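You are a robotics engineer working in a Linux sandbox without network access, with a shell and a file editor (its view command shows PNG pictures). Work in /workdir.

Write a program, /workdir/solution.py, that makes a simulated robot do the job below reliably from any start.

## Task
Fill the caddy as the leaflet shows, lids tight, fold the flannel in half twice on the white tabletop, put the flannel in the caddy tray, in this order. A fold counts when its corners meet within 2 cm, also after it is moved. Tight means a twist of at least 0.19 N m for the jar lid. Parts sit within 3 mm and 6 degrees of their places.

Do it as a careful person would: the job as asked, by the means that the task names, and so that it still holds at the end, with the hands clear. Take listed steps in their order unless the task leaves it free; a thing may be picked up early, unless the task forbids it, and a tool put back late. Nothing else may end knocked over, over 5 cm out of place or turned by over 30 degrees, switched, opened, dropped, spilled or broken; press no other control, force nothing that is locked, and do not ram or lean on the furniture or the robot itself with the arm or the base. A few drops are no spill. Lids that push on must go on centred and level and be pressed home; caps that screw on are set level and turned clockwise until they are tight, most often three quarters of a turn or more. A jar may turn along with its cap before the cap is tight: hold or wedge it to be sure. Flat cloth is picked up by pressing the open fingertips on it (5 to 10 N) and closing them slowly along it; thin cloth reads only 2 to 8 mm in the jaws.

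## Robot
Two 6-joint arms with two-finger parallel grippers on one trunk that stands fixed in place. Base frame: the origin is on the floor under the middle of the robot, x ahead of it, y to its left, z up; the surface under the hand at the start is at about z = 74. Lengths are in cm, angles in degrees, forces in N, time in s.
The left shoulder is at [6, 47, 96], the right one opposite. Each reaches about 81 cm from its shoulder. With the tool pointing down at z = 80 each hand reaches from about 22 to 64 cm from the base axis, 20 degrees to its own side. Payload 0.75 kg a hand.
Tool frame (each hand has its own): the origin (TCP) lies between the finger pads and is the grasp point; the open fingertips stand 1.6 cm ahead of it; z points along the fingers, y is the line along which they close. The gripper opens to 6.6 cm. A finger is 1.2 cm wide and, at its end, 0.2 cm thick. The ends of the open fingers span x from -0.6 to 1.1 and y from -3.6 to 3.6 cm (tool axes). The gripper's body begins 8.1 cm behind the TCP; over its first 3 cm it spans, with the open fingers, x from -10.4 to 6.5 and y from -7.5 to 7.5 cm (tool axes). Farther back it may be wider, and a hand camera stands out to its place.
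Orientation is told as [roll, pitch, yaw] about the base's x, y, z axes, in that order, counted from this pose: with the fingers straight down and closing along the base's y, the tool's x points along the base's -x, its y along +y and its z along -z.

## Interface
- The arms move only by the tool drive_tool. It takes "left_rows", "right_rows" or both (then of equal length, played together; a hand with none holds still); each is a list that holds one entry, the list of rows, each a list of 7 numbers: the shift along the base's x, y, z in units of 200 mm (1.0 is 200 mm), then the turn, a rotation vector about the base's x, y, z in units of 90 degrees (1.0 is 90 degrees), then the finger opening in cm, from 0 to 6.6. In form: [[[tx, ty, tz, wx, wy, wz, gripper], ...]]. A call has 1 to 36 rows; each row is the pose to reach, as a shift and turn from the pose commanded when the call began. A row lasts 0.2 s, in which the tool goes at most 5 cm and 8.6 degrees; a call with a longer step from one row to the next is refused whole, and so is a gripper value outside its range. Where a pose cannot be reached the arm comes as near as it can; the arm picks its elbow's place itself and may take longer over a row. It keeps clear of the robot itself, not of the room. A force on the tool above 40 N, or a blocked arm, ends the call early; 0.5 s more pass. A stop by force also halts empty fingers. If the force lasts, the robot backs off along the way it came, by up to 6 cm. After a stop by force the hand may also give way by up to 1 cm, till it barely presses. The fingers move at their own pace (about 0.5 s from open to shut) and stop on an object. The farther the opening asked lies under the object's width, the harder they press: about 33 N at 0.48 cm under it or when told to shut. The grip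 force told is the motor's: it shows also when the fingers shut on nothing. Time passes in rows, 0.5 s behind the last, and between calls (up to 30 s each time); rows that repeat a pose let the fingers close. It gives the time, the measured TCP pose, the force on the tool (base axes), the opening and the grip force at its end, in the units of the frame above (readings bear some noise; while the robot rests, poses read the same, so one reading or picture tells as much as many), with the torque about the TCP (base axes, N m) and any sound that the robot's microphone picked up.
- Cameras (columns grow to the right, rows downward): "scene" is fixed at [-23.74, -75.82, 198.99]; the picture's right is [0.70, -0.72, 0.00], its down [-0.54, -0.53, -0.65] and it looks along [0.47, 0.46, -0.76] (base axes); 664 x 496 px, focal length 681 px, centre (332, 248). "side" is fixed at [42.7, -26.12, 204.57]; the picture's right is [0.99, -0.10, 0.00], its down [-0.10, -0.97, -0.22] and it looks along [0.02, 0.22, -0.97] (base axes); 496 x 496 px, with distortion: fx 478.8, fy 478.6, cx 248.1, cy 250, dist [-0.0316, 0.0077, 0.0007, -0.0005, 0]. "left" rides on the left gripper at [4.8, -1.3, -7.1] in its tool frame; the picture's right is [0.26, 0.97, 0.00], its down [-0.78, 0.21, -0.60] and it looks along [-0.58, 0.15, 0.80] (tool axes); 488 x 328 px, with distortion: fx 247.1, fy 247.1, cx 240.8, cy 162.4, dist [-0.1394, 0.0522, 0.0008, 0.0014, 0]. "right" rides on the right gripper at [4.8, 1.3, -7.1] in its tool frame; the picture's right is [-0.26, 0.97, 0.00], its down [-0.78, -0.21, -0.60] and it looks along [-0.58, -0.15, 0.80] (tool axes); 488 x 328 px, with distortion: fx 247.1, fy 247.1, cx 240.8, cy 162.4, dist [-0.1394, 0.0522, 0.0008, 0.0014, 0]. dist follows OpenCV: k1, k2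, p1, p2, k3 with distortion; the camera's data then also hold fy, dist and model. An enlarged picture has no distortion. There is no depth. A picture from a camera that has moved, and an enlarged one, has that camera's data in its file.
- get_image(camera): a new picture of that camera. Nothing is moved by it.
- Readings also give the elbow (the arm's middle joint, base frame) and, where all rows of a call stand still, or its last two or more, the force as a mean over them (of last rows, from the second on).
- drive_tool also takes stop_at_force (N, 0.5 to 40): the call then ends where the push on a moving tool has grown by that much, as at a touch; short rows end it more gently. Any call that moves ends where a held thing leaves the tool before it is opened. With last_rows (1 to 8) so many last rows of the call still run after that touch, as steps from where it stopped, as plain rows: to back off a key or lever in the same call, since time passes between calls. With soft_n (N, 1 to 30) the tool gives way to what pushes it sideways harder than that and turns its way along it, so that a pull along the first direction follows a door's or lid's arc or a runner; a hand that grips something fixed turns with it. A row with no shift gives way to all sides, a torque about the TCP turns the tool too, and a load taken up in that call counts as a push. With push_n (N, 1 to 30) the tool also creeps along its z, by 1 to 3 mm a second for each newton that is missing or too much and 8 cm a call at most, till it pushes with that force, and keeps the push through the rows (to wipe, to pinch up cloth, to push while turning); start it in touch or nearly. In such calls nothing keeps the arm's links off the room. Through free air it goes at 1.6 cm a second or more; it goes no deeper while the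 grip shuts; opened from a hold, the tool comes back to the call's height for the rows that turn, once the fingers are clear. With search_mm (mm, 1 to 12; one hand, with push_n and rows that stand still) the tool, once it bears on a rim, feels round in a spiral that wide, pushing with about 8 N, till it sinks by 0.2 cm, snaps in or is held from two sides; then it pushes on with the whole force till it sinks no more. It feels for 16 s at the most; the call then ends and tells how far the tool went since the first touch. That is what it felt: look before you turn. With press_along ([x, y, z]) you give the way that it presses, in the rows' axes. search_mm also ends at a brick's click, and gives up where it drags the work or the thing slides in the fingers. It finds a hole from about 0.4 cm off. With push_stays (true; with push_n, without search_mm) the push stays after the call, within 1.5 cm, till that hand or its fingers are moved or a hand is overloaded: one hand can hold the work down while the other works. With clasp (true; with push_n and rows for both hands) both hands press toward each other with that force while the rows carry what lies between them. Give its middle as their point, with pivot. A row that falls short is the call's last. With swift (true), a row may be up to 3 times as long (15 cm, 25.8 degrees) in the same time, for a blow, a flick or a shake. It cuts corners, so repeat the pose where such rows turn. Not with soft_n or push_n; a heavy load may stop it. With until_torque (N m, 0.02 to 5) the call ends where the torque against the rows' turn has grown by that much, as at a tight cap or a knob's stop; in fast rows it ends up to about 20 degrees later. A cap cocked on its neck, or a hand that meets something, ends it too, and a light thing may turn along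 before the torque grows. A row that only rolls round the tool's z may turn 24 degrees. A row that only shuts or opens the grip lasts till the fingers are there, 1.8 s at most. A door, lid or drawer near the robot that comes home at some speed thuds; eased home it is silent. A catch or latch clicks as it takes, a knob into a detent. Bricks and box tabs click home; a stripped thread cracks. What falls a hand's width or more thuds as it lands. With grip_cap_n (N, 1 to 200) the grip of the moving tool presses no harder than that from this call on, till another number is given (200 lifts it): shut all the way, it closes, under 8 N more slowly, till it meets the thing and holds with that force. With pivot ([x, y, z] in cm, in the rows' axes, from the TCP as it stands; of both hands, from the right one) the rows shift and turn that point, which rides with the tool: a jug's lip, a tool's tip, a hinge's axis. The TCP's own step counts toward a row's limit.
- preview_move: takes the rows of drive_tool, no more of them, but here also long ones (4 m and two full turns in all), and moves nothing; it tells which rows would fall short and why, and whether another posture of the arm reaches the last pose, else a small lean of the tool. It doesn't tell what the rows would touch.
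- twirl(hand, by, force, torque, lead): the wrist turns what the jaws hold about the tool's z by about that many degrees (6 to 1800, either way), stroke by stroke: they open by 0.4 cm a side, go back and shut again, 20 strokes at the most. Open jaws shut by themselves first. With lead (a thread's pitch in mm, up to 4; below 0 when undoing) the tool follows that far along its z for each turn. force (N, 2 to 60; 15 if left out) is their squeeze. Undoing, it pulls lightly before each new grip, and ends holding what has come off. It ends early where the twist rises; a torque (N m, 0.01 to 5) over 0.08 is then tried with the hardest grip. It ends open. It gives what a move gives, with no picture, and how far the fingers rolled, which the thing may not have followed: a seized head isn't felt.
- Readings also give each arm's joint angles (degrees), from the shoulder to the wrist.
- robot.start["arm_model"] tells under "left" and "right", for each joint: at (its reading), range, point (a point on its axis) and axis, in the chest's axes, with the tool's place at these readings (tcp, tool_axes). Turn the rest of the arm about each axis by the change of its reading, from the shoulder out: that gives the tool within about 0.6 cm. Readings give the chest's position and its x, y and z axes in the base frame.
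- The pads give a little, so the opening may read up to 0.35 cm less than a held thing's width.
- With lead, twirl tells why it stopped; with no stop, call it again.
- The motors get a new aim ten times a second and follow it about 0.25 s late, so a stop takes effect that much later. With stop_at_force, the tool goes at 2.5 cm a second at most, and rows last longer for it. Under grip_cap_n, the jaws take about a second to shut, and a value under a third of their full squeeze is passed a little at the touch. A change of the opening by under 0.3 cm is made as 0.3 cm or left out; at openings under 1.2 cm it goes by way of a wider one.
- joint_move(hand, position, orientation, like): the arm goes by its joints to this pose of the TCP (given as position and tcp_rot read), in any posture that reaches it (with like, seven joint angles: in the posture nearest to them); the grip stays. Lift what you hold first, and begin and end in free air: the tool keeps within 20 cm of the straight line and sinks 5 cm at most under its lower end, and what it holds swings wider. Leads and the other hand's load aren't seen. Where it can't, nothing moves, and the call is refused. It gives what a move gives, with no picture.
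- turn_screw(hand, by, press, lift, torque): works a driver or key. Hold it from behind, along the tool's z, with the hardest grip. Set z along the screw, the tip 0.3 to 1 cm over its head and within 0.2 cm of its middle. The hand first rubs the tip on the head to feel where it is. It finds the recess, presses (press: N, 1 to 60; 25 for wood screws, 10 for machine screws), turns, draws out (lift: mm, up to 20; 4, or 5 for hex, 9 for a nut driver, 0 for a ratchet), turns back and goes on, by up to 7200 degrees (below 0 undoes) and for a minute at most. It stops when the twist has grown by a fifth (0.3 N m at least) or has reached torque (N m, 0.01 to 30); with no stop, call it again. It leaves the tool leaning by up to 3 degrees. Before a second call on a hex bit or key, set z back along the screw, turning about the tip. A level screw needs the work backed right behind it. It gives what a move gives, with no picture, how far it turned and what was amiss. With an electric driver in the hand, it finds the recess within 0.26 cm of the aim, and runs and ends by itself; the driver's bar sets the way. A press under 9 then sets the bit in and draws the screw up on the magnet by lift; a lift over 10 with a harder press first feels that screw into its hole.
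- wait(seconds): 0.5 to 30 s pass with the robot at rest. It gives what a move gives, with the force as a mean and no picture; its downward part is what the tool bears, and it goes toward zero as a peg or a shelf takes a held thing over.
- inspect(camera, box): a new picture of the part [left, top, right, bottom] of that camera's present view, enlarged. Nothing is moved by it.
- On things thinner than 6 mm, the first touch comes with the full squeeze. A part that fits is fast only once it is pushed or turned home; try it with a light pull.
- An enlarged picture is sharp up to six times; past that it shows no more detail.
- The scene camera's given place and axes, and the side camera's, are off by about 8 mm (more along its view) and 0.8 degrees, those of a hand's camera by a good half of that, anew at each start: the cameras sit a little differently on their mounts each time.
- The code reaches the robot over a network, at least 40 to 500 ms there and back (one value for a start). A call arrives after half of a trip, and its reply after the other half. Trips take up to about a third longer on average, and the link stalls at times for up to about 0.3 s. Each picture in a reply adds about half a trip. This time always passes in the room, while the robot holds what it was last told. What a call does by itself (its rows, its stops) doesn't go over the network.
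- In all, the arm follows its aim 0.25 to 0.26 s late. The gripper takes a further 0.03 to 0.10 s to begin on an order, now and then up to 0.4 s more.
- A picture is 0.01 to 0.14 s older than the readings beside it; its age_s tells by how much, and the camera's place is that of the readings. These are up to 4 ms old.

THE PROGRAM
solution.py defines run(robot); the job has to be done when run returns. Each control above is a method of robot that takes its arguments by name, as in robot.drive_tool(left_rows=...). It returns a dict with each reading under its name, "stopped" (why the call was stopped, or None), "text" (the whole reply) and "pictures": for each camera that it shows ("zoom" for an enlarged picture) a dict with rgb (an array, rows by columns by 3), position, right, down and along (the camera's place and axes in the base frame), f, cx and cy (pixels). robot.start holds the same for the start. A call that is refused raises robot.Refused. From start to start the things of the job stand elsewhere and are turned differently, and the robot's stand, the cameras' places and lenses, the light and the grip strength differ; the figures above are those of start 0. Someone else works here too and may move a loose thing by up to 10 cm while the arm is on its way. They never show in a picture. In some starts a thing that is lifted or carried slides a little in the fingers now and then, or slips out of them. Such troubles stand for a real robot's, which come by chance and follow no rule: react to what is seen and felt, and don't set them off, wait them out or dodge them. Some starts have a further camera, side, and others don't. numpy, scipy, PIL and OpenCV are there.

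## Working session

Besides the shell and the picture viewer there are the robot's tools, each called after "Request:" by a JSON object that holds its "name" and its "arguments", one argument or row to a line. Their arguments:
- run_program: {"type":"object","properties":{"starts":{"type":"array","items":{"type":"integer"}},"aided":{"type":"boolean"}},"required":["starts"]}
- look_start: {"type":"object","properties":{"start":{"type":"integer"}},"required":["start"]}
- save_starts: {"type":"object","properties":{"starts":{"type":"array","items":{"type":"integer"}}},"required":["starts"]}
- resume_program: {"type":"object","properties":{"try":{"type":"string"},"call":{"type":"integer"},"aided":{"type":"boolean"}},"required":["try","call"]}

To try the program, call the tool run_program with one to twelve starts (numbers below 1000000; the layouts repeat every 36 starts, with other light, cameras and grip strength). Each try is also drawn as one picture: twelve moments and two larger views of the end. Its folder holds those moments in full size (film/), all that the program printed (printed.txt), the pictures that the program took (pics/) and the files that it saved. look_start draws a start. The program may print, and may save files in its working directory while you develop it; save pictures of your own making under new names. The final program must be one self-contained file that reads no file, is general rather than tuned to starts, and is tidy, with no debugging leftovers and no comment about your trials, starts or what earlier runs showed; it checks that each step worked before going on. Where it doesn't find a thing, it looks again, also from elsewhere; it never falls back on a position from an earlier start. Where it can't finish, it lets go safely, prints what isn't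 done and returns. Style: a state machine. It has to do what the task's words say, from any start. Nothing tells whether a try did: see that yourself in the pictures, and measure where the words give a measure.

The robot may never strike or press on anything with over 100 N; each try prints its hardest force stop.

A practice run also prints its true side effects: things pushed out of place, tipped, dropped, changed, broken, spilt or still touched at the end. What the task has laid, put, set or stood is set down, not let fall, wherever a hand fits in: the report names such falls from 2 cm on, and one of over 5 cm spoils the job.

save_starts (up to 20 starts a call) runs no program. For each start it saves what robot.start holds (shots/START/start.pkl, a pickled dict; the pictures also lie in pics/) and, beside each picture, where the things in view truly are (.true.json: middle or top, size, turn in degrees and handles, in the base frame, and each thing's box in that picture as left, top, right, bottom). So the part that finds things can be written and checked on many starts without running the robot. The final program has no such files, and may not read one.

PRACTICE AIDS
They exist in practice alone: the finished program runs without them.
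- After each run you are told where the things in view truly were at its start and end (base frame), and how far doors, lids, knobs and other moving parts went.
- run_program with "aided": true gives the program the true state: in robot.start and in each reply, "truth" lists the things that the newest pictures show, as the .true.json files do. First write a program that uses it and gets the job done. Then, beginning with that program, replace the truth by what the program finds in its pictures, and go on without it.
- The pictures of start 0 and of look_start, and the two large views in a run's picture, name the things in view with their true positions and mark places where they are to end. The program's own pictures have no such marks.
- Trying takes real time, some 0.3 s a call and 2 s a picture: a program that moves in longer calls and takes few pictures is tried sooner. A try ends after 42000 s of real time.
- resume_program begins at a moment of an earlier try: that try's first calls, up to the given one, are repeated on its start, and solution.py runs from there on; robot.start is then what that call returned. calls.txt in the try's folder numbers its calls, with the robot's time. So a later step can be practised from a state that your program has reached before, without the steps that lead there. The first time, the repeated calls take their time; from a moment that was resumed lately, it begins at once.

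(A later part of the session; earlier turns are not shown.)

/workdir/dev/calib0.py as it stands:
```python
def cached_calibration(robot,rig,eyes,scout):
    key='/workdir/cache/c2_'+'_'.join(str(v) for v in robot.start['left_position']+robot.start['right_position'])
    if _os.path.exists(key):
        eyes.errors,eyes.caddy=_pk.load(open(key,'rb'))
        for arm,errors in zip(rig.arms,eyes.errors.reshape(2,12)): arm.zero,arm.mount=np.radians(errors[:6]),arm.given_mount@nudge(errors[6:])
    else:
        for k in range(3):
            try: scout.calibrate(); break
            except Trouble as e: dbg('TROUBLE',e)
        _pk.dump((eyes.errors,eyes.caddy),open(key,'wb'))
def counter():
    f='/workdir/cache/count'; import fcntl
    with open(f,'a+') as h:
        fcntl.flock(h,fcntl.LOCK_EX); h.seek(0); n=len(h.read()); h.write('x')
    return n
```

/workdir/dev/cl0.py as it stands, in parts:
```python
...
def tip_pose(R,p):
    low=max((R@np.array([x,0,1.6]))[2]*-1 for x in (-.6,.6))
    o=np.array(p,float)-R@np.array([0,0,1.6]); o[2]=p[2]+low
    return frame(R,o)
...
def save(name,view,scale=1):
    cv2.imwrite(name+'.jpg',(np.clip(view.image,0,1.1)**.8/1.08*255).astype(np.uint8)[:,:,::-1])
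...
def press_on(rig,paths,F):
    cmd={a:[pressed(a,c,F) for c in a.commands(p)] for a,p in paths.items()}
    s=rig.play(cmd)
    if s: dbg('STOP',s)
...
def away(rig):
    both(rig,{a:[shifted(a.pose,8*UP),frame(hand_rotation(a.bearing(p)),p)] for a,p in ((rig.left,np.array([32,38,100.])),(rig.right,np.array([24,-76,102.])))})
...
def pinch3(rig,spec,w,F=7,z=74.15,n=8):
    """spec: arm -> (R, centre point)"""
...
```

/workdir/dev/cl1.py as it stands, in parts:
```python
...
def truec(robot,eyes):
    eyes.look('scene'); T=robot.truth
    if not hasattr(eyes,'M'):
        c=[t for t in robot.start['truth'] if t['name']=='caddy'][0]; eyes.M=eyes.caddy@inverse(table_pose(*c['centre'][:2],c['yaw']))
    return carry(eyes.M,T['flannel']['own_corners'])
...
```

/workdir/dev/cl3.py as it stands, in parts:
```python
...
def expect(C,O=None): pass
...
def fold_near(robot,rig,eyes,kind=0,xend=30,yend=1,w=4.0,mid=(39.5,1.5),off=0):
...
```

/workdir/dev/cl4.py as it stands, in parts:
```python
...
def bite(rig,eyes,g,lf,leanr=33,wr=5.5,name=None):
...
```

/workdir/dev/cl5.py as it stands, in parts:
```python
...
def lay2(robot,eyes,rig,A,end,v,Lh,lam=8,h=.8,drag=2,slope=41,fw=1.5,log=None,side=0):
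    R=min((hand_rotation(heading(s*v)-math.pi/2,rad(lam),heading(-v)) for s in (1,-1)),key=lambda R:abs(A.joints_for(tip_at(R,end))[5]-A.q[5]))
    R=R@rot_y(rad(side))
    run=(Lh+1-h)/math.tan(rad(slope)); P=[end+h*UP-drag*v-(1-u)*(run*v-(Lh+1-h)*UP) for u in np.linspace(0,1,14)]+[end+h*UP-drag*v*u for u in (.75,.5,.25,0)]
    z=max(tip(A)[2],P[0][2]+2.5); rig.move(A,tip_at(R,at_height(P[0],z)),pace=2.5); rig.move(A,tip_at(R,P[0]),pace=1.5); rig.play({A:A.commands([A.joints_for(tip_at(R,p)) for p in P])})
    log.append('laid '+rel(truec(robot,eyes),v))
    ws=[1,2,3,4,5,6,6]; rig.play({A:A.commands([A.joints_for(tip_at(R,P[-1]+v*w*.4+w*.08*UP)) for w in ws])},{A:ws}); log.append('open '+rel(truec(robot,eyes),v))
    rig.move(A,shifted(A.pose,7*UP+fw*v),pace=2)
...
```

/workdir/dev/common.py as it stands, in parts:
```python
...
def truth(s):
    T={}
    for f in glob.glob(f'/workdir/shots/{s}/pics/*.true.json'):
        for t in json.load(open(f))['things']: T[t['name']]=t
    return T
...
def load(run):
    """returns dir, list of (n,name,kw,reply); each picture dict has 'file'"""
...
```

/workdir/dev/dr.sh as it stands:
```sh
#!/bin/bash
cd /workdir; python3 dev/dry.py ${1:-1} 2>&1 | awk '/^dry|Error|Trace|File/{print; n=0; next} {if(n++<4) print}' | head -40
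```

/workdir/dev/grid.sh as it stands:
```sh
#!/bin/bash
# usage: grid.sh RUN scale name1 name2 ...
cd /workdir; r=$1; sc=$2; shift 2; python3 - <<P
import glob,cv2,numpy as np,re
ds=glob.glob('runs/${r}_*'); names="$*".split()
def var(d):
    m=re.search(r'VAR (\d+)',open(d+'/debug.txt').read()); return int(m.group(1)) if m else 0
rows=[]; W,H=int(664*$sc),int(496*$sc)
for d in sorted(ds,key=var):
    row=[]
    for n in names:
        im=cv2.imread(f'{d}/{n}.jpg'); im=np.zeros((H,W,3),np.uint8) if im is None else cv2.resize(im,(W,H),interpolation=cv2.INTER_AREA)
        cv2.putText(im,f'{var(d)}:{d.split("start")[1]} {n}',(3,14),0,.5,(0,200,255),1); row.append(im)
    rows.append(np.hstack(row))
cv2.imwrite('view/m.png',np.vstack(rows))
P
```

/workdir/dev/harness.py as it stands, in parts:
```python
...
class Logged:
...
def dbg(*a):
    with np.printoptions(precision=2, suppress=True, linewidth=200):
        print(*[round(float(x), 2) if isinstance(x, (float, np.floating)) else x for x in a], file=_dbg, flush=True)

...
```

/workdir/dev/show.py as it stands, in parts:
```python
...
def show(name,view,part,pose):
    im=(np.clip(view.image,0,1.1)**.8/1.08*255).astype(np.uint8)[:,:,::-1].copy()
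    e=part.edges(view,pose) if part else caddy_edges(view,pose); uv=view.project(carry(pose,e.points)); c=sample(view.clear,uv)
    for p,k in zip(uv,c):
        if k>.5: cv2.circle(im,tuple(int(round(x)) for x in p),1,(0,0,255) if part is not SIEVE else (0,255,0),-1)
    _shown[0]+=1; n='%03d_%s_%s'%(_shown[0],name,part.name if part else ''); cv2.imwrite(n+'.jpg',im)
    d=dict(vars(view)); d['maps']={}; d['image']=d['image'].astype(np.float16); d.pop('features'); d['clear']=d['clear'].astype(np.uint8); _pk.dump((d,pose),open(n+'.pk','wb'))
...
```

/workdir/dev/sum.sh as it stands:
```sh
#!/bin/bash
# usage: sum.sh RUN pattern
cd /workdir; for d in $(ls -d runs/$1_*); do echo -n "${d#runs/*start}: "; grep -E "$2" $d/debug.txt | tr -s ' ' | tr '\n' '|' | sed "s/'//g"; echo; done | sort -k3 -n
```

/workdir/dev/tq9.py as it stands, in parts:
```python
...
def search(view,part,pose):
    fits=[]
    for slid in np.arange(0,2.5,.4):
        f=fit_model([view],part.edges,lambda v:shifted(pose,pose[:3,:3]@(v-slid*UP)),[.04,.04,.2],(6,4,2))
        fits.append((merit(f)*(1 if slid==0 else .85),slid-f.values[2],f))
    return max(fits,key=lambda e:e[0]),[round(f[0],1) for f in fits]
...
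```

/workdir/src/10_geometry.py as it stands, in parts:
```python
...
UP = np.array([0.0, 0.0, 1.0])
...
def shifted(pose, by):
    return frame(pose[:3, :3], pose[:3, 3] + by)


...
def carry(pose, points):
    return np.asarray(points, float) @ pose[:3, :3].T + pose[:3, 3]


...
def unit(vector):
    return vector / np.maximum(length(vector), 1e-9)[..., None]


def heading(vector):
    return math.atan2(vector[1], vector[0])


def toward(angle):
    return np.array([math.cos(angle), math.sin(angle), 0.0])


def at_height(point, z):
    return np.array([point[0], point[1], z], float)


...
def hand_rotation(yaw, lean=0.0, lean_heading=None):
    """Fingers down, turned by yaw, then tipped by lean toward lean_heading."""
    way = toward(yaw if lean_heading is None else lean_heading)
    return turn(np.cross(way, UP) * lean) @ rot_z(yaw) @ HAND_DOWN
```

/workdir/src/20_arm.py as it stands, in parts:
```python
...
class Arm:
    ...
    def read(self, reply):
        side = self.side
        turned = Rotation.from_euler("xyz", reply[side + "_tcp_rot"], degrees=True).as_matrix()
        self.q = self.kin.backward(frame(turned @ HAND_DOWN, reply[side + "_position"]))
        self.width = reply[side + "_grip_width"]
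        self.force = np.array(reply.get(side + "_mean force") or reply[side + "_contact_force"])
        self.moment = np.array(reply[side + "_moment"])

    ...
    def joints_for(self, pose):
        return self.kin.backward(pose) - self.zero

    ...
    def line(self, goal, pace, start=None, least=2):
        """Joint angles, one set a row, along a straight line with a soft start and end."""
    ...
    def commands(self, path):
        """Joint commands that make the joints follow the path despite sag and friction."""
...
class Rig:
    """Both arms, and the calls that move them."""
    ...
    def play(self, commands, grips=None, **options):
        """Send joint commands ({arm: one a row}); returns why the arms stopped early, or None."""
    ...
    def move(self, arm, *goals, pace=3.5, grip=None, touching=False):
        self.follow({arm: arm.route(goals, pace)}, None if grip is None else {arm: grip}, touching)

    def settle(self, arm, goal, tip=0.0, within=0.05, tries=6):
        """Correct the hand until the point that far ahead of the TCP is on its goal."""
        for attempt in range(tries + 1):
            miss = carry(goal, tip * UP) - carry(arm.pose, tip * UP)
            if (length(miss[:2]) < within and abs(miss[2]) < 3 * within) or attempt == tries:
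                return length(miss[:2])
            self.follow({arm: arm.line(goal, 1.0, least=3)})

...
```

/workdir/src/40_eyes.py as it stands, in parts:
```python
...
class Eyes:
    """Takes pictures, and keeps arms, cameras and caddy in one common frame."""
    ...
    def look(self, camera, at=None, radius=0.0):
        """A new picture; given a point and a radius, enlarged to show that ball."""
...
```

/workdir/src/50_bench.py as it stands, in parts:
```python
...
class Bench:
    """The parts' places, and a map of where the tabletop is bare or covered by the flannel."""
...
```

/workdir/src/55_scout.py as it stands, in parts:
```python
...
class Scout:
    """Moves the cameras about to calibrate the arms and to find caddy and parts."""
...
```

```bash
cd /workdir && grep -n "^def " dev/cl1.py dev/cl2.py; python3 - <<'E'
import re
src=open('/workdir/dev/cl1.py').read()+open('/workdir/dev/cl2.py').read()
for name in ['truec','taut','rotate_strip','tip','tip_at','counter','report']:
    m=re.search(r'^def %s\(.*?(?=^def |\Z)'%name,src,re.S|re.M)
    print(m.group(0) if m else 'none '+name)
E
cat dev/mock.py dev/dry.py; ls cache | head -50
```

```text
dev/cl1.py:2:def truec(robot,eyes):
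dev/cl1.py:7:def fold1(robot,rig,eyes,xend=29,yend=2):
dev/cl1.py:22:def pinch4(rig,eyes,arm,R,g,w,F,fade=None,step=.6,name=None,z=74.3):
dev/cl1.py:37:def fold1b(robot,rig,eyes,xend=43,yend=2):
dev/cl1.py:52:def finger_pose(R,p,out,w):
dev/cl1.py:55:def edge_grab(rig,eyes,arm,e,out,w,d,F,tilt=0,shut=0,name=None):
dev/cl1.py:69:def scoop(rig,eyes,arm,e,out,lean=42,deep=2.5,F=4,name=None):
dev/cl1.py:84:def tip(arm): return carry(arm.pose,[0,0,1.6])
dev/cl1.py:85:def fold2(robot,rig,eyes,C,side=4.5,w=4.8,tilt=4,rel='a',k=0.0,h=1.1):
dev/cl1.py:103:def carry_in(robot,rig,eyes,C,out,fw,side=4,w=5.6,tilt=8,F=9):
dev/cl1.py:115:def square(robot,eyes):
dev/cl1.py:119:def report(C,out,fw): return np.round(np.stack([(C-C[1])@fw,(C-C[1])@out,C[:,2]-74])[:,[2,0,3]],1).tolist()
dev/cl1.py:120:def carry_test(robot,rig,eyes,kind,name,w=5.2,tilt=8):
dev/cl1.py:132:def sweep(rig,fn,n):
dev/cl1.py:135:def tip_at(R,p): return frame(R,p-R@np.array([0,0,1.6]))
dev/cl1.py:136:def fold1c(robot,rig,eyes,xm=39.5,yend=10.5):
dev/cl1.py:154:def scoop2(rig,eyes,arm,e,out,lean=35,deep=2.5,F=6,hold=7.5,pace=.5,name=None,push=False):
dev/cl1.py:171:def hang_fold(rig,e,RS,w,F,end,d,z=74.15,h=.7,RS2=None,look=None):
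dev/cl1.py:182:def rotate_strip(rig,m0,h0,m1,h1,half=9):
dev/cl1.py:194:def carry2(robot,rig,eyes,kind,w=5.2,tilt=8,back=0,F=7):
dev/cl2.py:1:def rotate_strip(rig,m0,h0,m1,h1,half=9,off=0):
dev/cl2.py:13:def two_folds(robot,rig,eyes,sr=2.0,w=4.2,F=7,off1=0,off2=0,pics=False):
dev/cl2.py:29:def carry3(robot,rig,eyes,kind,pos=0,w=4.4,tilt=6,F=7,gap=.7):
dev/cl2.py:44:def fold_a(robot,rig,eyes,xend=42,yend=6.5,off=-.15):
dev/cl2.py:50:def page(robot,rig,eyes,C,side=7.4,w=4.8,tilt=4,rel='air',k=0.0,h=2.2,F=7,fwd=20):
dev/cl2.py:66:def study(robot,rig,eyes,arm,idx,kind,w,tilt,F,name,s=2.0,gap=.7):
dev/cl2.py:83:def taut(end,d,run,top,h,n=20,flat=1.5):
dev/cl2.py:86:def hang2(rig,e,RS,w,F,end,d,z=74.15,h=.7,RS2=None,look=None,run=22,seq=None):
dev/cl2.py:101:def precurl(robot,rig,eyes,arm,c,out,w=4.2,inset=.9):
dev/cl2.py:105:def folds2(robot,rig,eyes,sl=13.4,sr=2.5,w=4.2,F=7,seq=.5,curl=True):
dev/cl2.py:121:def carry4(robot,rig,eyes,tilt=15,deep=3.0,w=5.0,back=10):
def truec(robot,eyes):
    eyes.look('scene'); T=robot.truth
    if not hasattr(eyes,'M'):
        c=[t for t in robot.start['truth'] if t['name']=='caddy'][0]; eyes.M=eyes.caddy@inverse(table_pose(*c['centre'][:2],c['yaw']))
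    return carry(eyes.M,T['flannel']['own_corners'])

def taut(end,d,run,top,h,n=20,flat=1.5):
    u=np.linspace(0,1,n)[:,None]; P=end-(flat+(run-flat)*(1-u))*d+UP*(h+(top-h)*(1-u))
    return np.vstack([P,end+h*UP-flat*d/2,end+h*UP])

def rotate_strip(rig,m0,h0,m1,h1,half=9):
    L,Rr=rig.left,rig.right
    def poses(u,up=0):
        m=at_height(m0+(m1-m0)*u,74.1+up); h=h0+(h1-h0)*u; ax=toward(h); r={}
        for k,s in ((L,1),(Rr,-1)):
            p=m+s*half*ax; t=math.radians(16)*unit(toward(k.bearing(p))-.6*s*ax)
            r[k]=tip_at(hand_rotation(h,length(t),heading(t)),p)
        return r
    both(rig,{k:[poses(0,10)[k],poses(0,1.5)[k]] for k in rig.arms},grip=.6)
    press_on(rig,{k:k.line(poses(0)[k],.8) for k in rig.arms},4)
    press_on(rig,{k:[k.joints_for(poses(u)[k]) for u in np.linspace(0,1,20)] for k in rig.arms},4)
    both(rig,{k:[poses(1,3)[k],poses(1,10)[k]] for k in rig.arms},2)

def tip(arm): return carry(arm.pose,[0,0,1.6])

def tip_at(R,p): return frame(R,p-R@np.array([0,0,1.6]))

none counter
def report(C,out,fw): return np.round(np.stack([(C-C[1])@fw,(C-C[1])@out,C[:,2]-74])[:,[2,0,3]],1).tolist()

"""kinematics-only stand-in for the robot: catches reach and row errors offline"""
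import sys,os,math,numpy as np,importlib.util
sys.path.insert(0,'/workdir/dev'); import common
from scipy.spatial.transform import Rotation as Ro
BOXES=np.array([[[-10.4,-3,-13],[0,3,-8.1]],[[-2.5,-7.5,-11.5],[2.5,7.5,-8.1]],[[0,-3.5,-11],[6.8,3.5,-6.3]],[[-2,-5,-8.1],[2,5,-3]],[[-3.5,-3.5,-20],[3.5,3.5,-11]]])
PTS=np.vstack([lo+(hi-lo)*np.stack(np.meshgrid(*[np.linspace(0,1,6)]*3),-1).reshape(-1,3) for lo,hi in BOXES])
def module(path='/workdir/solution.py'):
    os.makedirs('/tmp/mock',exist_ok=True); os.chdir('/tmp/mock')
    sp=importlib.util.spec_from_file_location('sol',path); S=importlib.util.module_from_spec(sp); sys.modules['sol']=S; sp.loader.exec_module(S); return S
class Mock:
    class Refused(Exception): pass
    def __init__(self,S,n=33):
        self.S=S; self.start=common.start(n); self.rig=S.Rig(self); self.P={a.side:a.pose for a in self.rig.arms}; self.g={'left':6.6,'right':6.6}; self.worst={}
    def reply(self,text=''):
        r={'stopped':None,'text':text,'pictures':{}}
        for s,P in self.P.items():
            r[s+'_position']=list(P[:3,3]); r[s+'_tcp_rot']=list(Ro.from_matrix(P[:3,:3]@self.S.HAND_DOWN.T).as_euler('xyz',degrees=True)); r[s+'_grip_width']=self.g[s]; r[s+'_contact_force']=[0,0,0]
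        return r
    def drive_tool(self,**kw):
        S=self.S
        tr={a.side:[self.P[a.side]] for a in self.rig.arms}
        for a in self.rig.arms:
            rows=kw.get(a.side+'_rows')
            if not rows: continue
            base=self.P[a.side]
            for r in rows[0]:
                P=S.frame(S.turn(np.array(r[3:6])*math.pi/2)@base[:3,:3],base[:3,3]+20*np.array(r[:3])); q=a.kin.backward(P)
                tr[a.side].append(P)
                if np.any(q<a.kin.low) or np.any(q>a.kin.high) or q[2]<math.radians(34): print('REACH',a.side,P[:3,3].round(1),np.degrees(q).round())
            self.P[a.side]=P; self.g[a.side]=r[6]
        worst=9
        for k in range(max(map(len,tr.values()))):
            A,B=(t[min(k,len(t)-1)] for t in tr.values())
            for P,Q in ((A,B),(B,A)):
                p=S.carry(S.inverse(P)@Q,PTS); d=min(np.linalg.norm(np.maximum(np.maximum(lo-p,p-hi),0),axis=1).min() for lo,hi in BOXES)
                if d<worst: worst,where=d,(A[:3,3].round(1),B[:3,3].round(1))
        if worst<.8: print('HANDS',round(worst,1),where)
        return self.reply()
import sys; sys.path.insert(0,'/workdir/dev')
from mock import *
import inspect
S=module(); T=common.truth(33); N=int(sys.argv[1]) if len(sys.argv)>1 else 1
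for n in range(N):
    m=Mock(S); m.truth=T; S.Logged=lambda r:r; S.counter=lambda:n; S.save=lambda *a:None; S.dbg=lambda *a:None
    st={'C':np.array(common.truth(33)['flannel']['own_corners'])}
    def cal(r,rig,eyes): eyes.M=np.eye(4); eyes.look=lambda *a,**k:None
    S.cached_calibration=cal; S.truec=S.corners_true=lambda r,e:st['C'].copy()
    if n==0: orig={k:getattr(S,k) for k in ('drag','hang_fold','rotate_strip','page','page2','hang2') if hasattr(S,k)}
    def drag(r,rig,e,x=23.9,y=1.0):
        orig['drag'](r,rig,e,x,y); st['C']=np.array([[x,y+14.5,74],[x,y-14.5,74],[x+29.7,y-14.5,74],[x+29.7,y+14.5,74]],float); return st['C'].copy()
    def hf(rig,e,RS,w,F,end,d,*a,**k):
        orig['hang_fold'](rig,e,RS,w,F,end,d,*a,**k); x=end[0]-13.5*d[0]; st['C']=np.array([[x,end[1]+s*14.8,74] for s in (1,-1,-1,1)],float)
    def rs(rig,m0,h0,m1,h1,*a):
        orig['rotate_strip'](rig,m0,h0,m1,h1,*a); st['C']=(st['C']-m0)@S.rot_z(h1-h0).T+m1
    def wrap_page(name):
        def pg(r,rig,e,C,*a,**k):
            orig[name](r,rig,e,C,*a,**k); u=S.unit(C[0]-C[1]); f=np.cross(u,S.UP)*k.get('hand',1); st['C']=np.array([C[1]]*4)
            T['flannel']['corners']=[C[1],C[1]+14.8*u,C[1]+14.8*(u+f),C[1]+14.8*f]; return st['C'].copy()
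        return pg
    def h2(rig,e,RS,w,F,end,d,*a,**k):
        orig['hang2'](rig,e,RS,w,F,end,d,*a,**k); x=end[0]-13.5*d[0]
        if 'seq' in k:
            c=np.array([x,end[1]-7.4,74]); st['C']=np.array([c]*4); T['flannel']['corners']=[c,c+14.8*d,c+14.8*(d+S.Y),c+14.8*S.Y]
        else: st['C']=np.array([[x,end[1]+s*14.8,74] for s in (1,-1,-1,1)],float)
    def ex(C,O=None):
        st['C']=np.array(C,float)
        if O is not None: T['flannel']['corners']=O
    S.expect=ex
    S.hang2=h2
    S.drag,S.hang_fold,S.rotate_strip=drag,hf,rs
    for k in ('page','page2'):
        if k in orig: setattr(S,k,wrap_page(k))
    S.main(m); print('dry',n,'done')
30.04_18.71_107.89_33.73_-10.19_98.45
30.94_17.19_105.59_33.55_-10.81_100.19
31.71_15.64_106.28_31.88_-15.2_102.43
31.73_15.6_106.66_33.14_-11.85_100.89
31.83_15.4_103.73_33.19_-11.96_105.09
31.84_15.34_105.65_27.61_-8.43_106.67
32.42_14.13_105.42_34.0_-9.26_100.13
32.89_12.68_104.44_31.5_-15.83_104.6
35.11_22.63_102.36_38.6_-15.67_98.41
35.33_22.29_97.95_34.0_-9.47_102.58
36.64_20.06_102.4_33.2_-11.87_101.1
36.66_19.93_103.2_28.11_-6.42_108.28
36.91_19.55_102.04_26.61_-11.16_106.73
37.67_17.92_99.99_34.01_-9.18_99.9
37.73_24.89_99.34_28.14_-6.4_104.36
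38.64_15.48_95.7_31.99_-14.77_100.93
41.68_26.9_104.09_32.91_-12.7_104.52
42.66_25.29_100.22_33.57_-10.73_99.25
c2_30.97_17.05_106.16_33.97_-9.24_102.09
c2_31.46_16.21_107.31_33.23_-11.65_100.08
c2_34.81_23.0_106.15_34.5_-7.07_98.74
c2_34.94_22.98_105.03_27.97_-6.91_105.47
c2_35.93_21.32_106.1_33.99_-9.06_101.08
c2_36.24_25.4_102.46_34.71_-6.38_101.9
c2_41.87_26.8_101.45_33.4_-11.32_103.75
c2_42.17_25.79_102.08_33.28_-11.54_98.52
cadviews.pk
```

```bash
cd /workdir && cat > dev/mk.sh <<'E'
#!/bin/bash
cd /workdir; rm -f cache/count; cat src/*.py dev/harness.py dev/calib0.py dev/show.py dev/cl[0-9].py "$@" > solution.py; python3 -m py_compile solution.py && echo ok
E
sed -i 's/def cal(r,rig,eyes): eyes.M/def cal(r,rig,eyes,*a): eyes.M/' dev/dry.py
sed -i "s/r\[s+'_contact_force'\]=\[0,0,0\]/r[s+'_contact_force']=[0,0,0]; r[s+'_moment']=[0,0,0]/" dev/mock.py
head -3 dev/cl1.py; python3 - <<'E'
import pickle,glob
f=open(sorted(glob.glob('/workdir/runs/044_*/log.pkl'))[0],'rb')
last=None;seen=[]
while True:
    try: n,name,kw,d=pickle.load(f)
    except EOFError: break
    for t in d.get('truth') or []:
        if t['name']=='flannel': seen.append(t)
for t in (seen[0],seen[len(seen)//2],seen[-1]): print({k:v for k,v in t.items() if k not in('box',)})
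E
```

```text
X,Y=np.eye(3)[:2]
def truec(robot,eyes):
    eyes.look('scene'); T=robot.truth
{'name': 'flannel', 'centre': [47.0, 6.3, 74.2], 'corners': [[63.2, -6.6, 74.1], [60.5, 21.9, 74.1], [30.8, 19.1, 74.1], [33.6, -9.3, 74.3]], 'top_z': 75.8, 'own_corners': [[30.8, 19.1, 74.1], [33.6, -9.3, 74.3], [63.2, -6.6, 74.1], [60.5, 21.9, 74.1]], 'lies_open': 0.97}
{'name': 'flannel', 'centre': [40.1, -1.1, 85.9], 'corners': [[41.6, -8.4, 81.0], [40.5, 7.2, 88.4], [38.3, 7.1, 90.5], [38.1, -10.0, 80.3]], 'top_z': 94.6, 'own_corners': [[40.1, -8.5, 81.2], [38.7, -9.9, 80.1], [38.1, -10.0, 80.3], [41.6, -8.4, 81.0]], 'lies_open': 0.07}
{'name': 'flannel', 'centre': [42.9, -28.3, 75.2], 'corners': [[53.4, -24.8, 74.9], [36.7, -20.0, 75.0], [32.9, -32.6, 75.0], [46.5, -37.6, 75.5]], 'top_z': 76.8, 'own_corners': [[50.9, -24.4, 75.3], [53.2, -24.4, 75.0], [53.4, -24.8, 74.9], [50.8, -24.4, 75.4]], 'lies_open': 0.29}
```

```bash
cd /workdir && dev/grid.sh 044 0.5 t1 t0 t3 t4 c0 c4 && python3 -c "
import cv2; im=cv2.imread('view/m.png'); print(im.shape); cv2.imwrite('view/m.png',im[:992])"; dev/sum.sh 044 'VAR|FOLD2|CARRY'
```

```text
(1488, 1992, 3)
213: VAR 0|FOLD2 push [-0.4 0.7 0.7 -0.4] L0.34 [0.2 0.6 0.9 0.2] [-0.8 1.6 1.8 -0.9] R0.36 [-10.2 -10.7 -8. -9. ] laid -0.5/0.8 -0.9/0.2 0.7/3.6 s3.84 open -0.4/1.0 -0.9/0.3 0.8/3.6 s3.80 END -0.4/1.0 -0.9/0.3 0.8/3.6 s3.80|CARRY L0.43 grip -0.5/0.8 -0.7/0.8 0.8/4.0 s4.11 up -0.3/1.0 -0.5/1.2 1.6/3.6 s4.00 R0.29 bit -0.7/0.6 -0.6/1.7 1.1/7.3 s7.40 [-7.4 -7.2 -5.8 -6.8] END -0.6/2.1 -1.2/1.3 0.1/4.7 s4.75|
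141: VAR 1|FOLD2 push [-0.9 1.4 1.4 -0.8] L0.31 [-0.6 1.3 1.5 -0.2] [-2.2 3.1 3.2 -1.8] R0.31 [-7.5 -7.5 -4.7 -4. ] laid -2.6/0.2 -2.4/0.6 -2.8/0.3 s2.83 open -2.5/0.2 -2.4/0.6 -2.8/0.4 s2.88 END -2.5/0.2 -2.3/0.6 -2.8/0.4 s2.88|CARRY L0.00 W0.00 grip -2.6/0.3 -2.5/1.0 -3.0/1.0 s3.17 up -2.6/0.3 -2.5/1.0 -3.0/1.0 s3.17 R0.00 bit -2.6/0.3 -2.5/1.0 -3.0/1.0 s3.17 [-14.2 -14.2 -13.8 -13.7] END -0.3/2.6 0.4/2.6 0.4/3.1 s3.17|
177: VAR 2|FOLD2 L0.50 [0.2 0.3 0.2 0.1] [-0.1 2.1 2.2 -0.1] R0.67 [ -6.6 -7.2 -10.6 -9.3] laid -2.0/-0.3 3.1/3.9 2.0/3.5 s6.60 open -2.0/-0.3 3.1/3.9 2.1/3.4 s6.60 END -2.0/-0.3 3.1/3.9 2.1/3.4 s6.60|CARRY L0.00 W0.04 grip -2.0/-0.3 3.2/4.0 2.1/3.3 s6.69 up -2.0/-0.3 3.1/3.9 2.1/3.3 s6.60 R0.00 bit -2.0/-0.3 3.1/3.9 2.1/3.3 s6.60 [-13.9 -13.7 -13.9 -13.6] END -0.7/1.9 4.5/-2.2 3.7/-1.3 s6.60|
69: VAR 3|FOLD2 push [-0.6 1. 1. -0.5] L0.32 [-0.1 0.8 0.9 -0.5] [-1.9 2.2 2.3 -2.2] R0.32 [-7.7 -8.1 -5. -4.5] laid -0.4/0.7 -1.9/1.1 -1.9/1.2 s2.28 open -0.4/0.8 -2.0/1.1 -2.2/1.2 s2.57 END -0.4/0.8 -2.0/1.1 -2.2/1.1 s2.51|CARRY L0.30 grip -0.5/0.6 -2.0/0.9 -2.3/1.0 s2.54 up -0.4/0.6 -1.9/1.3 -2.0/1.4 s2.55 R0.80 bit -0.5/0.2 -1.8/1.0 -2.3/0.9 s2.60 [-7.2 -7. -4.6 -3.1] END 0.2/0.3 -2.0/1.3 -3.1/1.3 s3.55|
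33: VAR 4|FOLD2 push [-0.6 1.3 1.4 -0.7] L0.78 [-0.5 1.4 1.4 -0.5] [-1.3 2.1 2.1 -1.5] R0.29 [-7.2 -8.2 -7.8 -6.6] laid -2.4/-1.0 -0.0/0.1 -1.2/1.3 s2.63 open -2.3/-1.1 0.0/0.0 -1.2/1.2 s2.57 END -2.3/-1.1 0.0/0.0 -1.1/1.2 s2.63|CARRY L0.31 grip -2.2/-1.0 0.1/0.1 -1.1/1.3 s2.57 up -2.4/-0.5 0.1/0.1 -0.8/1.1 s2.53 R0.55 bit -2.2/-1.3 0.3/0.1 -0.8/1.5 s3.19 [-4.9 -7.4 -7.4 -6.1] END -2.1/-1.0 0.1/0.0 -1.0/1.5 s2.73|
105: VAR 5|FOLD2 L0.31 [-0.1 0.5 0.4 0.1] [-2. 1.9 1.8 -1.6] R0.31 [-7.1 -7.3 -6.2 -6.4] laid -0.4/-0.3 -0.9/1.2 -0.7/1.0 s1.61 open -0.4/-0.2 -1.0/1.2 -0.8/1.1 s1.68 END -0.4/-0.2 -0.9/1.2 -0.7/1.1 s1.59|CARRY L0.39 grip -0.5/-0.3 -0.7/1.8 -0.6/1.9 s2.51 up -0.5/-0.2 -0.4/2.1 -0.2/2.1 s2.33 R0.31 bit -0.6/-0.3 -0.8/1.9 -0.8/1.9 s2.34 [-7.3 -7.5 -6.1 -5.7] END -0.3/-0.3 -0.8/2.2 -0.8/2.3 s2.68|
```

View /workdir/view/m.png

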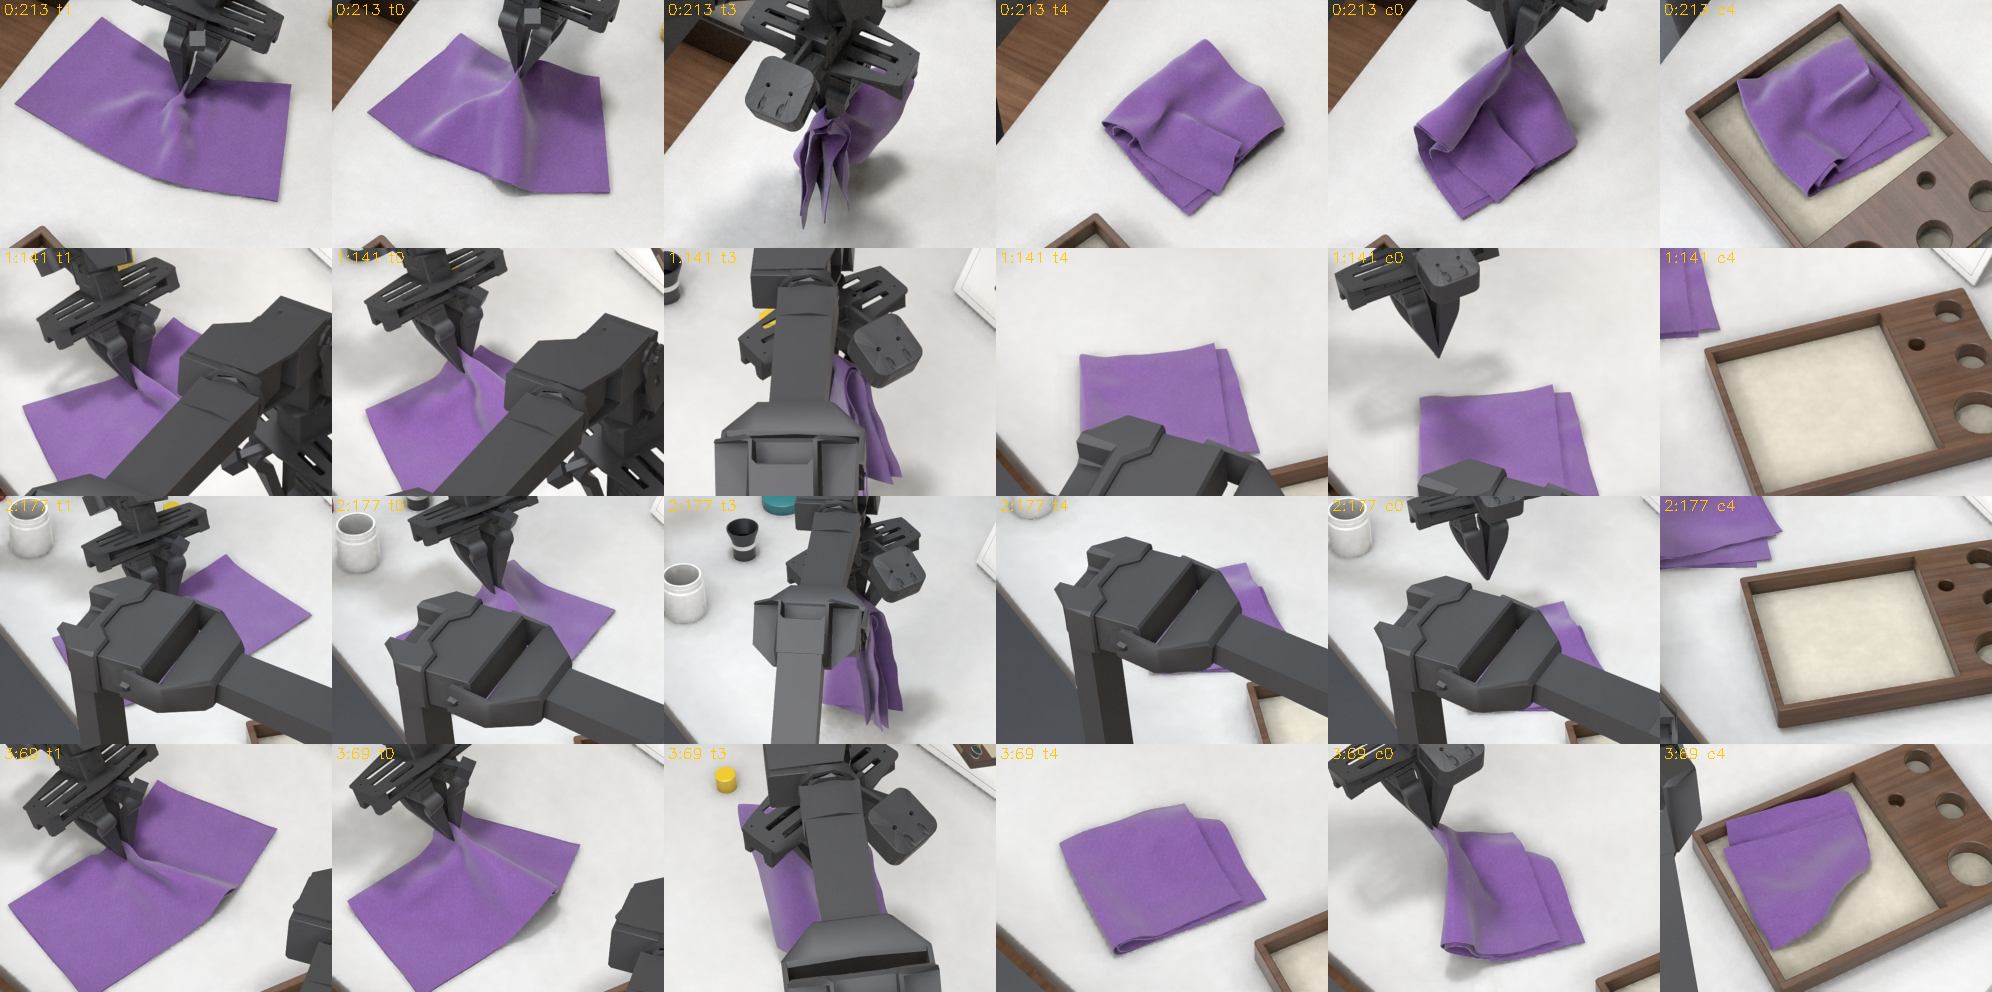

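```bash
cd /workdir && cat > dev/cl9.py <<'E'
def touch(rig,arm,R,p,depth=1.0):
    """height of the surface under the fingertips, in this arm's terms"""
    rig.move(arm,tip_pose(R,p+1.2*UP),pace=2.0)
    rig.play({arm:arm.commands(arm.line(tip_pose(R,p-depth*UP),.45,least=5))})
    low=carry(arm.pose,[[x,s*(arm.width/2+.1),1.6] for x in(-.6,.6) for s in(-1,1)])[:,2].min()
    return low
def slide(rig,arm,R,a,b,F,n=6):
    rig.move(arm,tip_pose(R,a+.8*UP),pace=1.5); rig.settle(arm,tip_pose(R,a+.6*UP),1.6,.1,2)
    press_on(rig,{arm:arm.line(tip_pose(R,a),.3,least=3)},F); p0=tip(arm)
    press_on(rig,{arm:[arm.joints_for(tip_pose(R,p)) for p in np.linspace(a,b,n)]},F); p1=tip(arm); f=arm.force
    rig.move(arm,shifted(arm.pose,1.5*UP),pace=1.0)
    return p1-p0,f
def uw(D,v): return np.stack([-D@v,D@np.cross(v,UP)],-1)
def probes(robot,rig,eyes,v,lst):
    A=rig.right; lf=np.cross(v,UP); u=-v; w=-lf
    C=truec(robot,eyes); O=carry(eyes.M,robot.truth['flannel']['corners']); m=at_height(O.mean(0),74.45)
    R=hand_rotation(rad(20)); rig.move(A,tip_pose(R,m+8*UP),grip=0.0); z=touch(rig,A,R,m,.9); rig.move(A,shifted(A.pose,2*UP),pace=1.5); dbg('Z',z-74)
    for (pu,pw,du,dw,F,pin) in lst:
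        C=truec(robot,eyes); O=carry(eyes.M,robot.truth['flannel']['corners']); m=at_height(O.mean(0),z)
        a=m+pu*u+pw*w; d,f=slide(rig,A,R,a,a+du*u+dw*w,F); D=truec(robot,eyes)
        dbg('PROBE',(pu,pw,du,dw,F),'tip',np.array([d@u,d@w]),'fz',f[2],'moved',*['%.1f/%.1f'%(x@u,x@w) for x in (D-C)[[2,1,0,3]]],'now',rel(D,v))
def tent3(robot,rig,eyes,C,w=6.6,F=5,sl=12.0,sr=6.8,H=7,lam=10,v=172,off=0,zr=.45):
    L,A=rig.left,rig.right; fw=unit(at_height(C[3]+C[0]-C[2]-C[1],0)); lf=np.cross(UP,fw); m=C.mean(0); log=[]
    RL=hand_rotation(heading(lf),rad(18),heading(-lf)); a=at_height(m+sl*lf,74.25); rig.move(L,tip_pose(RL,a+8*UP)); pinch3(rig,{L:(RL,a)},w,F,74.2,11); log+=['L%.2f'%L.width,((truec(robot,eyes)-C)@fw).round(1)]; save('t1',eyes.look('scene',m+7*lf,13))
    rig.play({L:L.commands(L.line(tip_pose(RL,a+H*UP-.8*lf),1.2))}); D=truec(robot,eyes); log.append(((D-C)@fw).round(1)); log.append(((D-C)@lf).round(1)); save('t0',eyes.look('scene',m+6*lf+3*UP,13))
    g=m+sr*lf+(.5*(D-C).mean(0)@fw+off)*fw
    log+=bite(rig,eyes,at_height(g,74+zr),lf,wr=6.6,name='r0')
    D=truec(robot,eyes); log.append((D-tip(A))[[2,1,0,3],2].round(1)); Lh=float(np.clip(tip(A)[2]-D[:,2].mean(),5,10)); save('t3',eyes.look('scene',tip(A)-1*UP,11))
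    v=toward(rad(v)); end=np.array([36,-3.5,74.2]); lay2(robot,eyes,rig,A,end,v,Lh,lam=lam,drag=2.5,slope=41,fw=2.5,log=[]); away(rig)
    lf=np.cross(v,UP); c=end-8*v-7*lf; expect([c]*4,[c,c+14.8*v,c+14.8*(lf+v),c+14.8*lf]); G=truec(robot,eyes); save('t4',eyes.look('scene',end,12))
    dbg('FOLD2',*log,'END',rel(G,v)); return v,end
E
cat > dev/exp37.py <<'E'
VS=[dict(H=7,off=.3),dict(H=9.5,zr=.8,off=.3)]
def main(robot):
    robot=Logged(robot); n=counter(); rig=Rig(robot); eyes=Eyes(rig); bench=Bench(eyes); cached_calibration(robot,rig,eyes,Scout(rig,eyes,bench)); k1=VS[n%len(VS)]; dbg('VAR',n)
    C=fold_near(robot,rig,eyes); v,end=tent3(robot,rig,eyes,C,**k1)
    F=(1.5,3,6)[n%3]
    probes(robot,rig,eyes,v,[(2,0,1.5,0,F,0),(2,0,-1.5,0,F,0),(3,0,0,1.5,F,0),(3,0,0,-1.5,F,0),(-4,0,1.5,0,F,0),(-4,0,-1.5,0,F,0),(2,4,1.5,0,F,0),(2,-4,1.5,0,F,0)]); away(rig); save('t5',eyes.look('scene',end,12))
E
dev/mk.sh dev/exp37.py && dev/dr.sh 2
```

```text
ok
REACH right [41.2  1.  88.8] [54. 55. 34.  0. 87. 34.]
dry 0 done
dry 1 done
```

```bash
cd /workdir && ls runs | tail -3 && tail -8 solution.py | cut -c1-160
```

```text
052_start7
052_start8
052_start9
    lf=np.cross(v,UP); c=end-8*v-7*lf; expect([c]*4,[c,c+14.8*v,c+14.8*(lf+v),c+14.8*lf]); G=truec(robot,eyes); save('t4',eyes.look('scene',end,12))
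    dbg('FOLD2',*log,'END',rel(G,v)); return v,end
VS=[dict(H=7,off=.3),dict(H=9.5,zr=.8,off=.3)]
def main(robot):
    robot=Logged(robot); n=counter(); rig=Rig(robot); eyes=Eyes(rig); bench=Bench(eyes); cached_calibration(robot,rig,eyes,Scout(rig,eyes,bench)); k1=VS[n%len(V
    C=fold_near(robot,rig,eyes); v,end=tent3(robot,rig,eyes,C,**k1)
    F=(1.5,3,6)[n%3]
    probes(robot,rig,eyes,v,[(2,0,1.5,0,F,0),(2,0,-1.5,0,F,0),(3,0,0,1.5,F,0),(3,0,0,-1.5,F,0),(-4,0,1.5,0,F,0),(-4,0,-1.5,0,F,0),(2,4,1.5,0,F,0),(2,-4,1.5,0,F,
```

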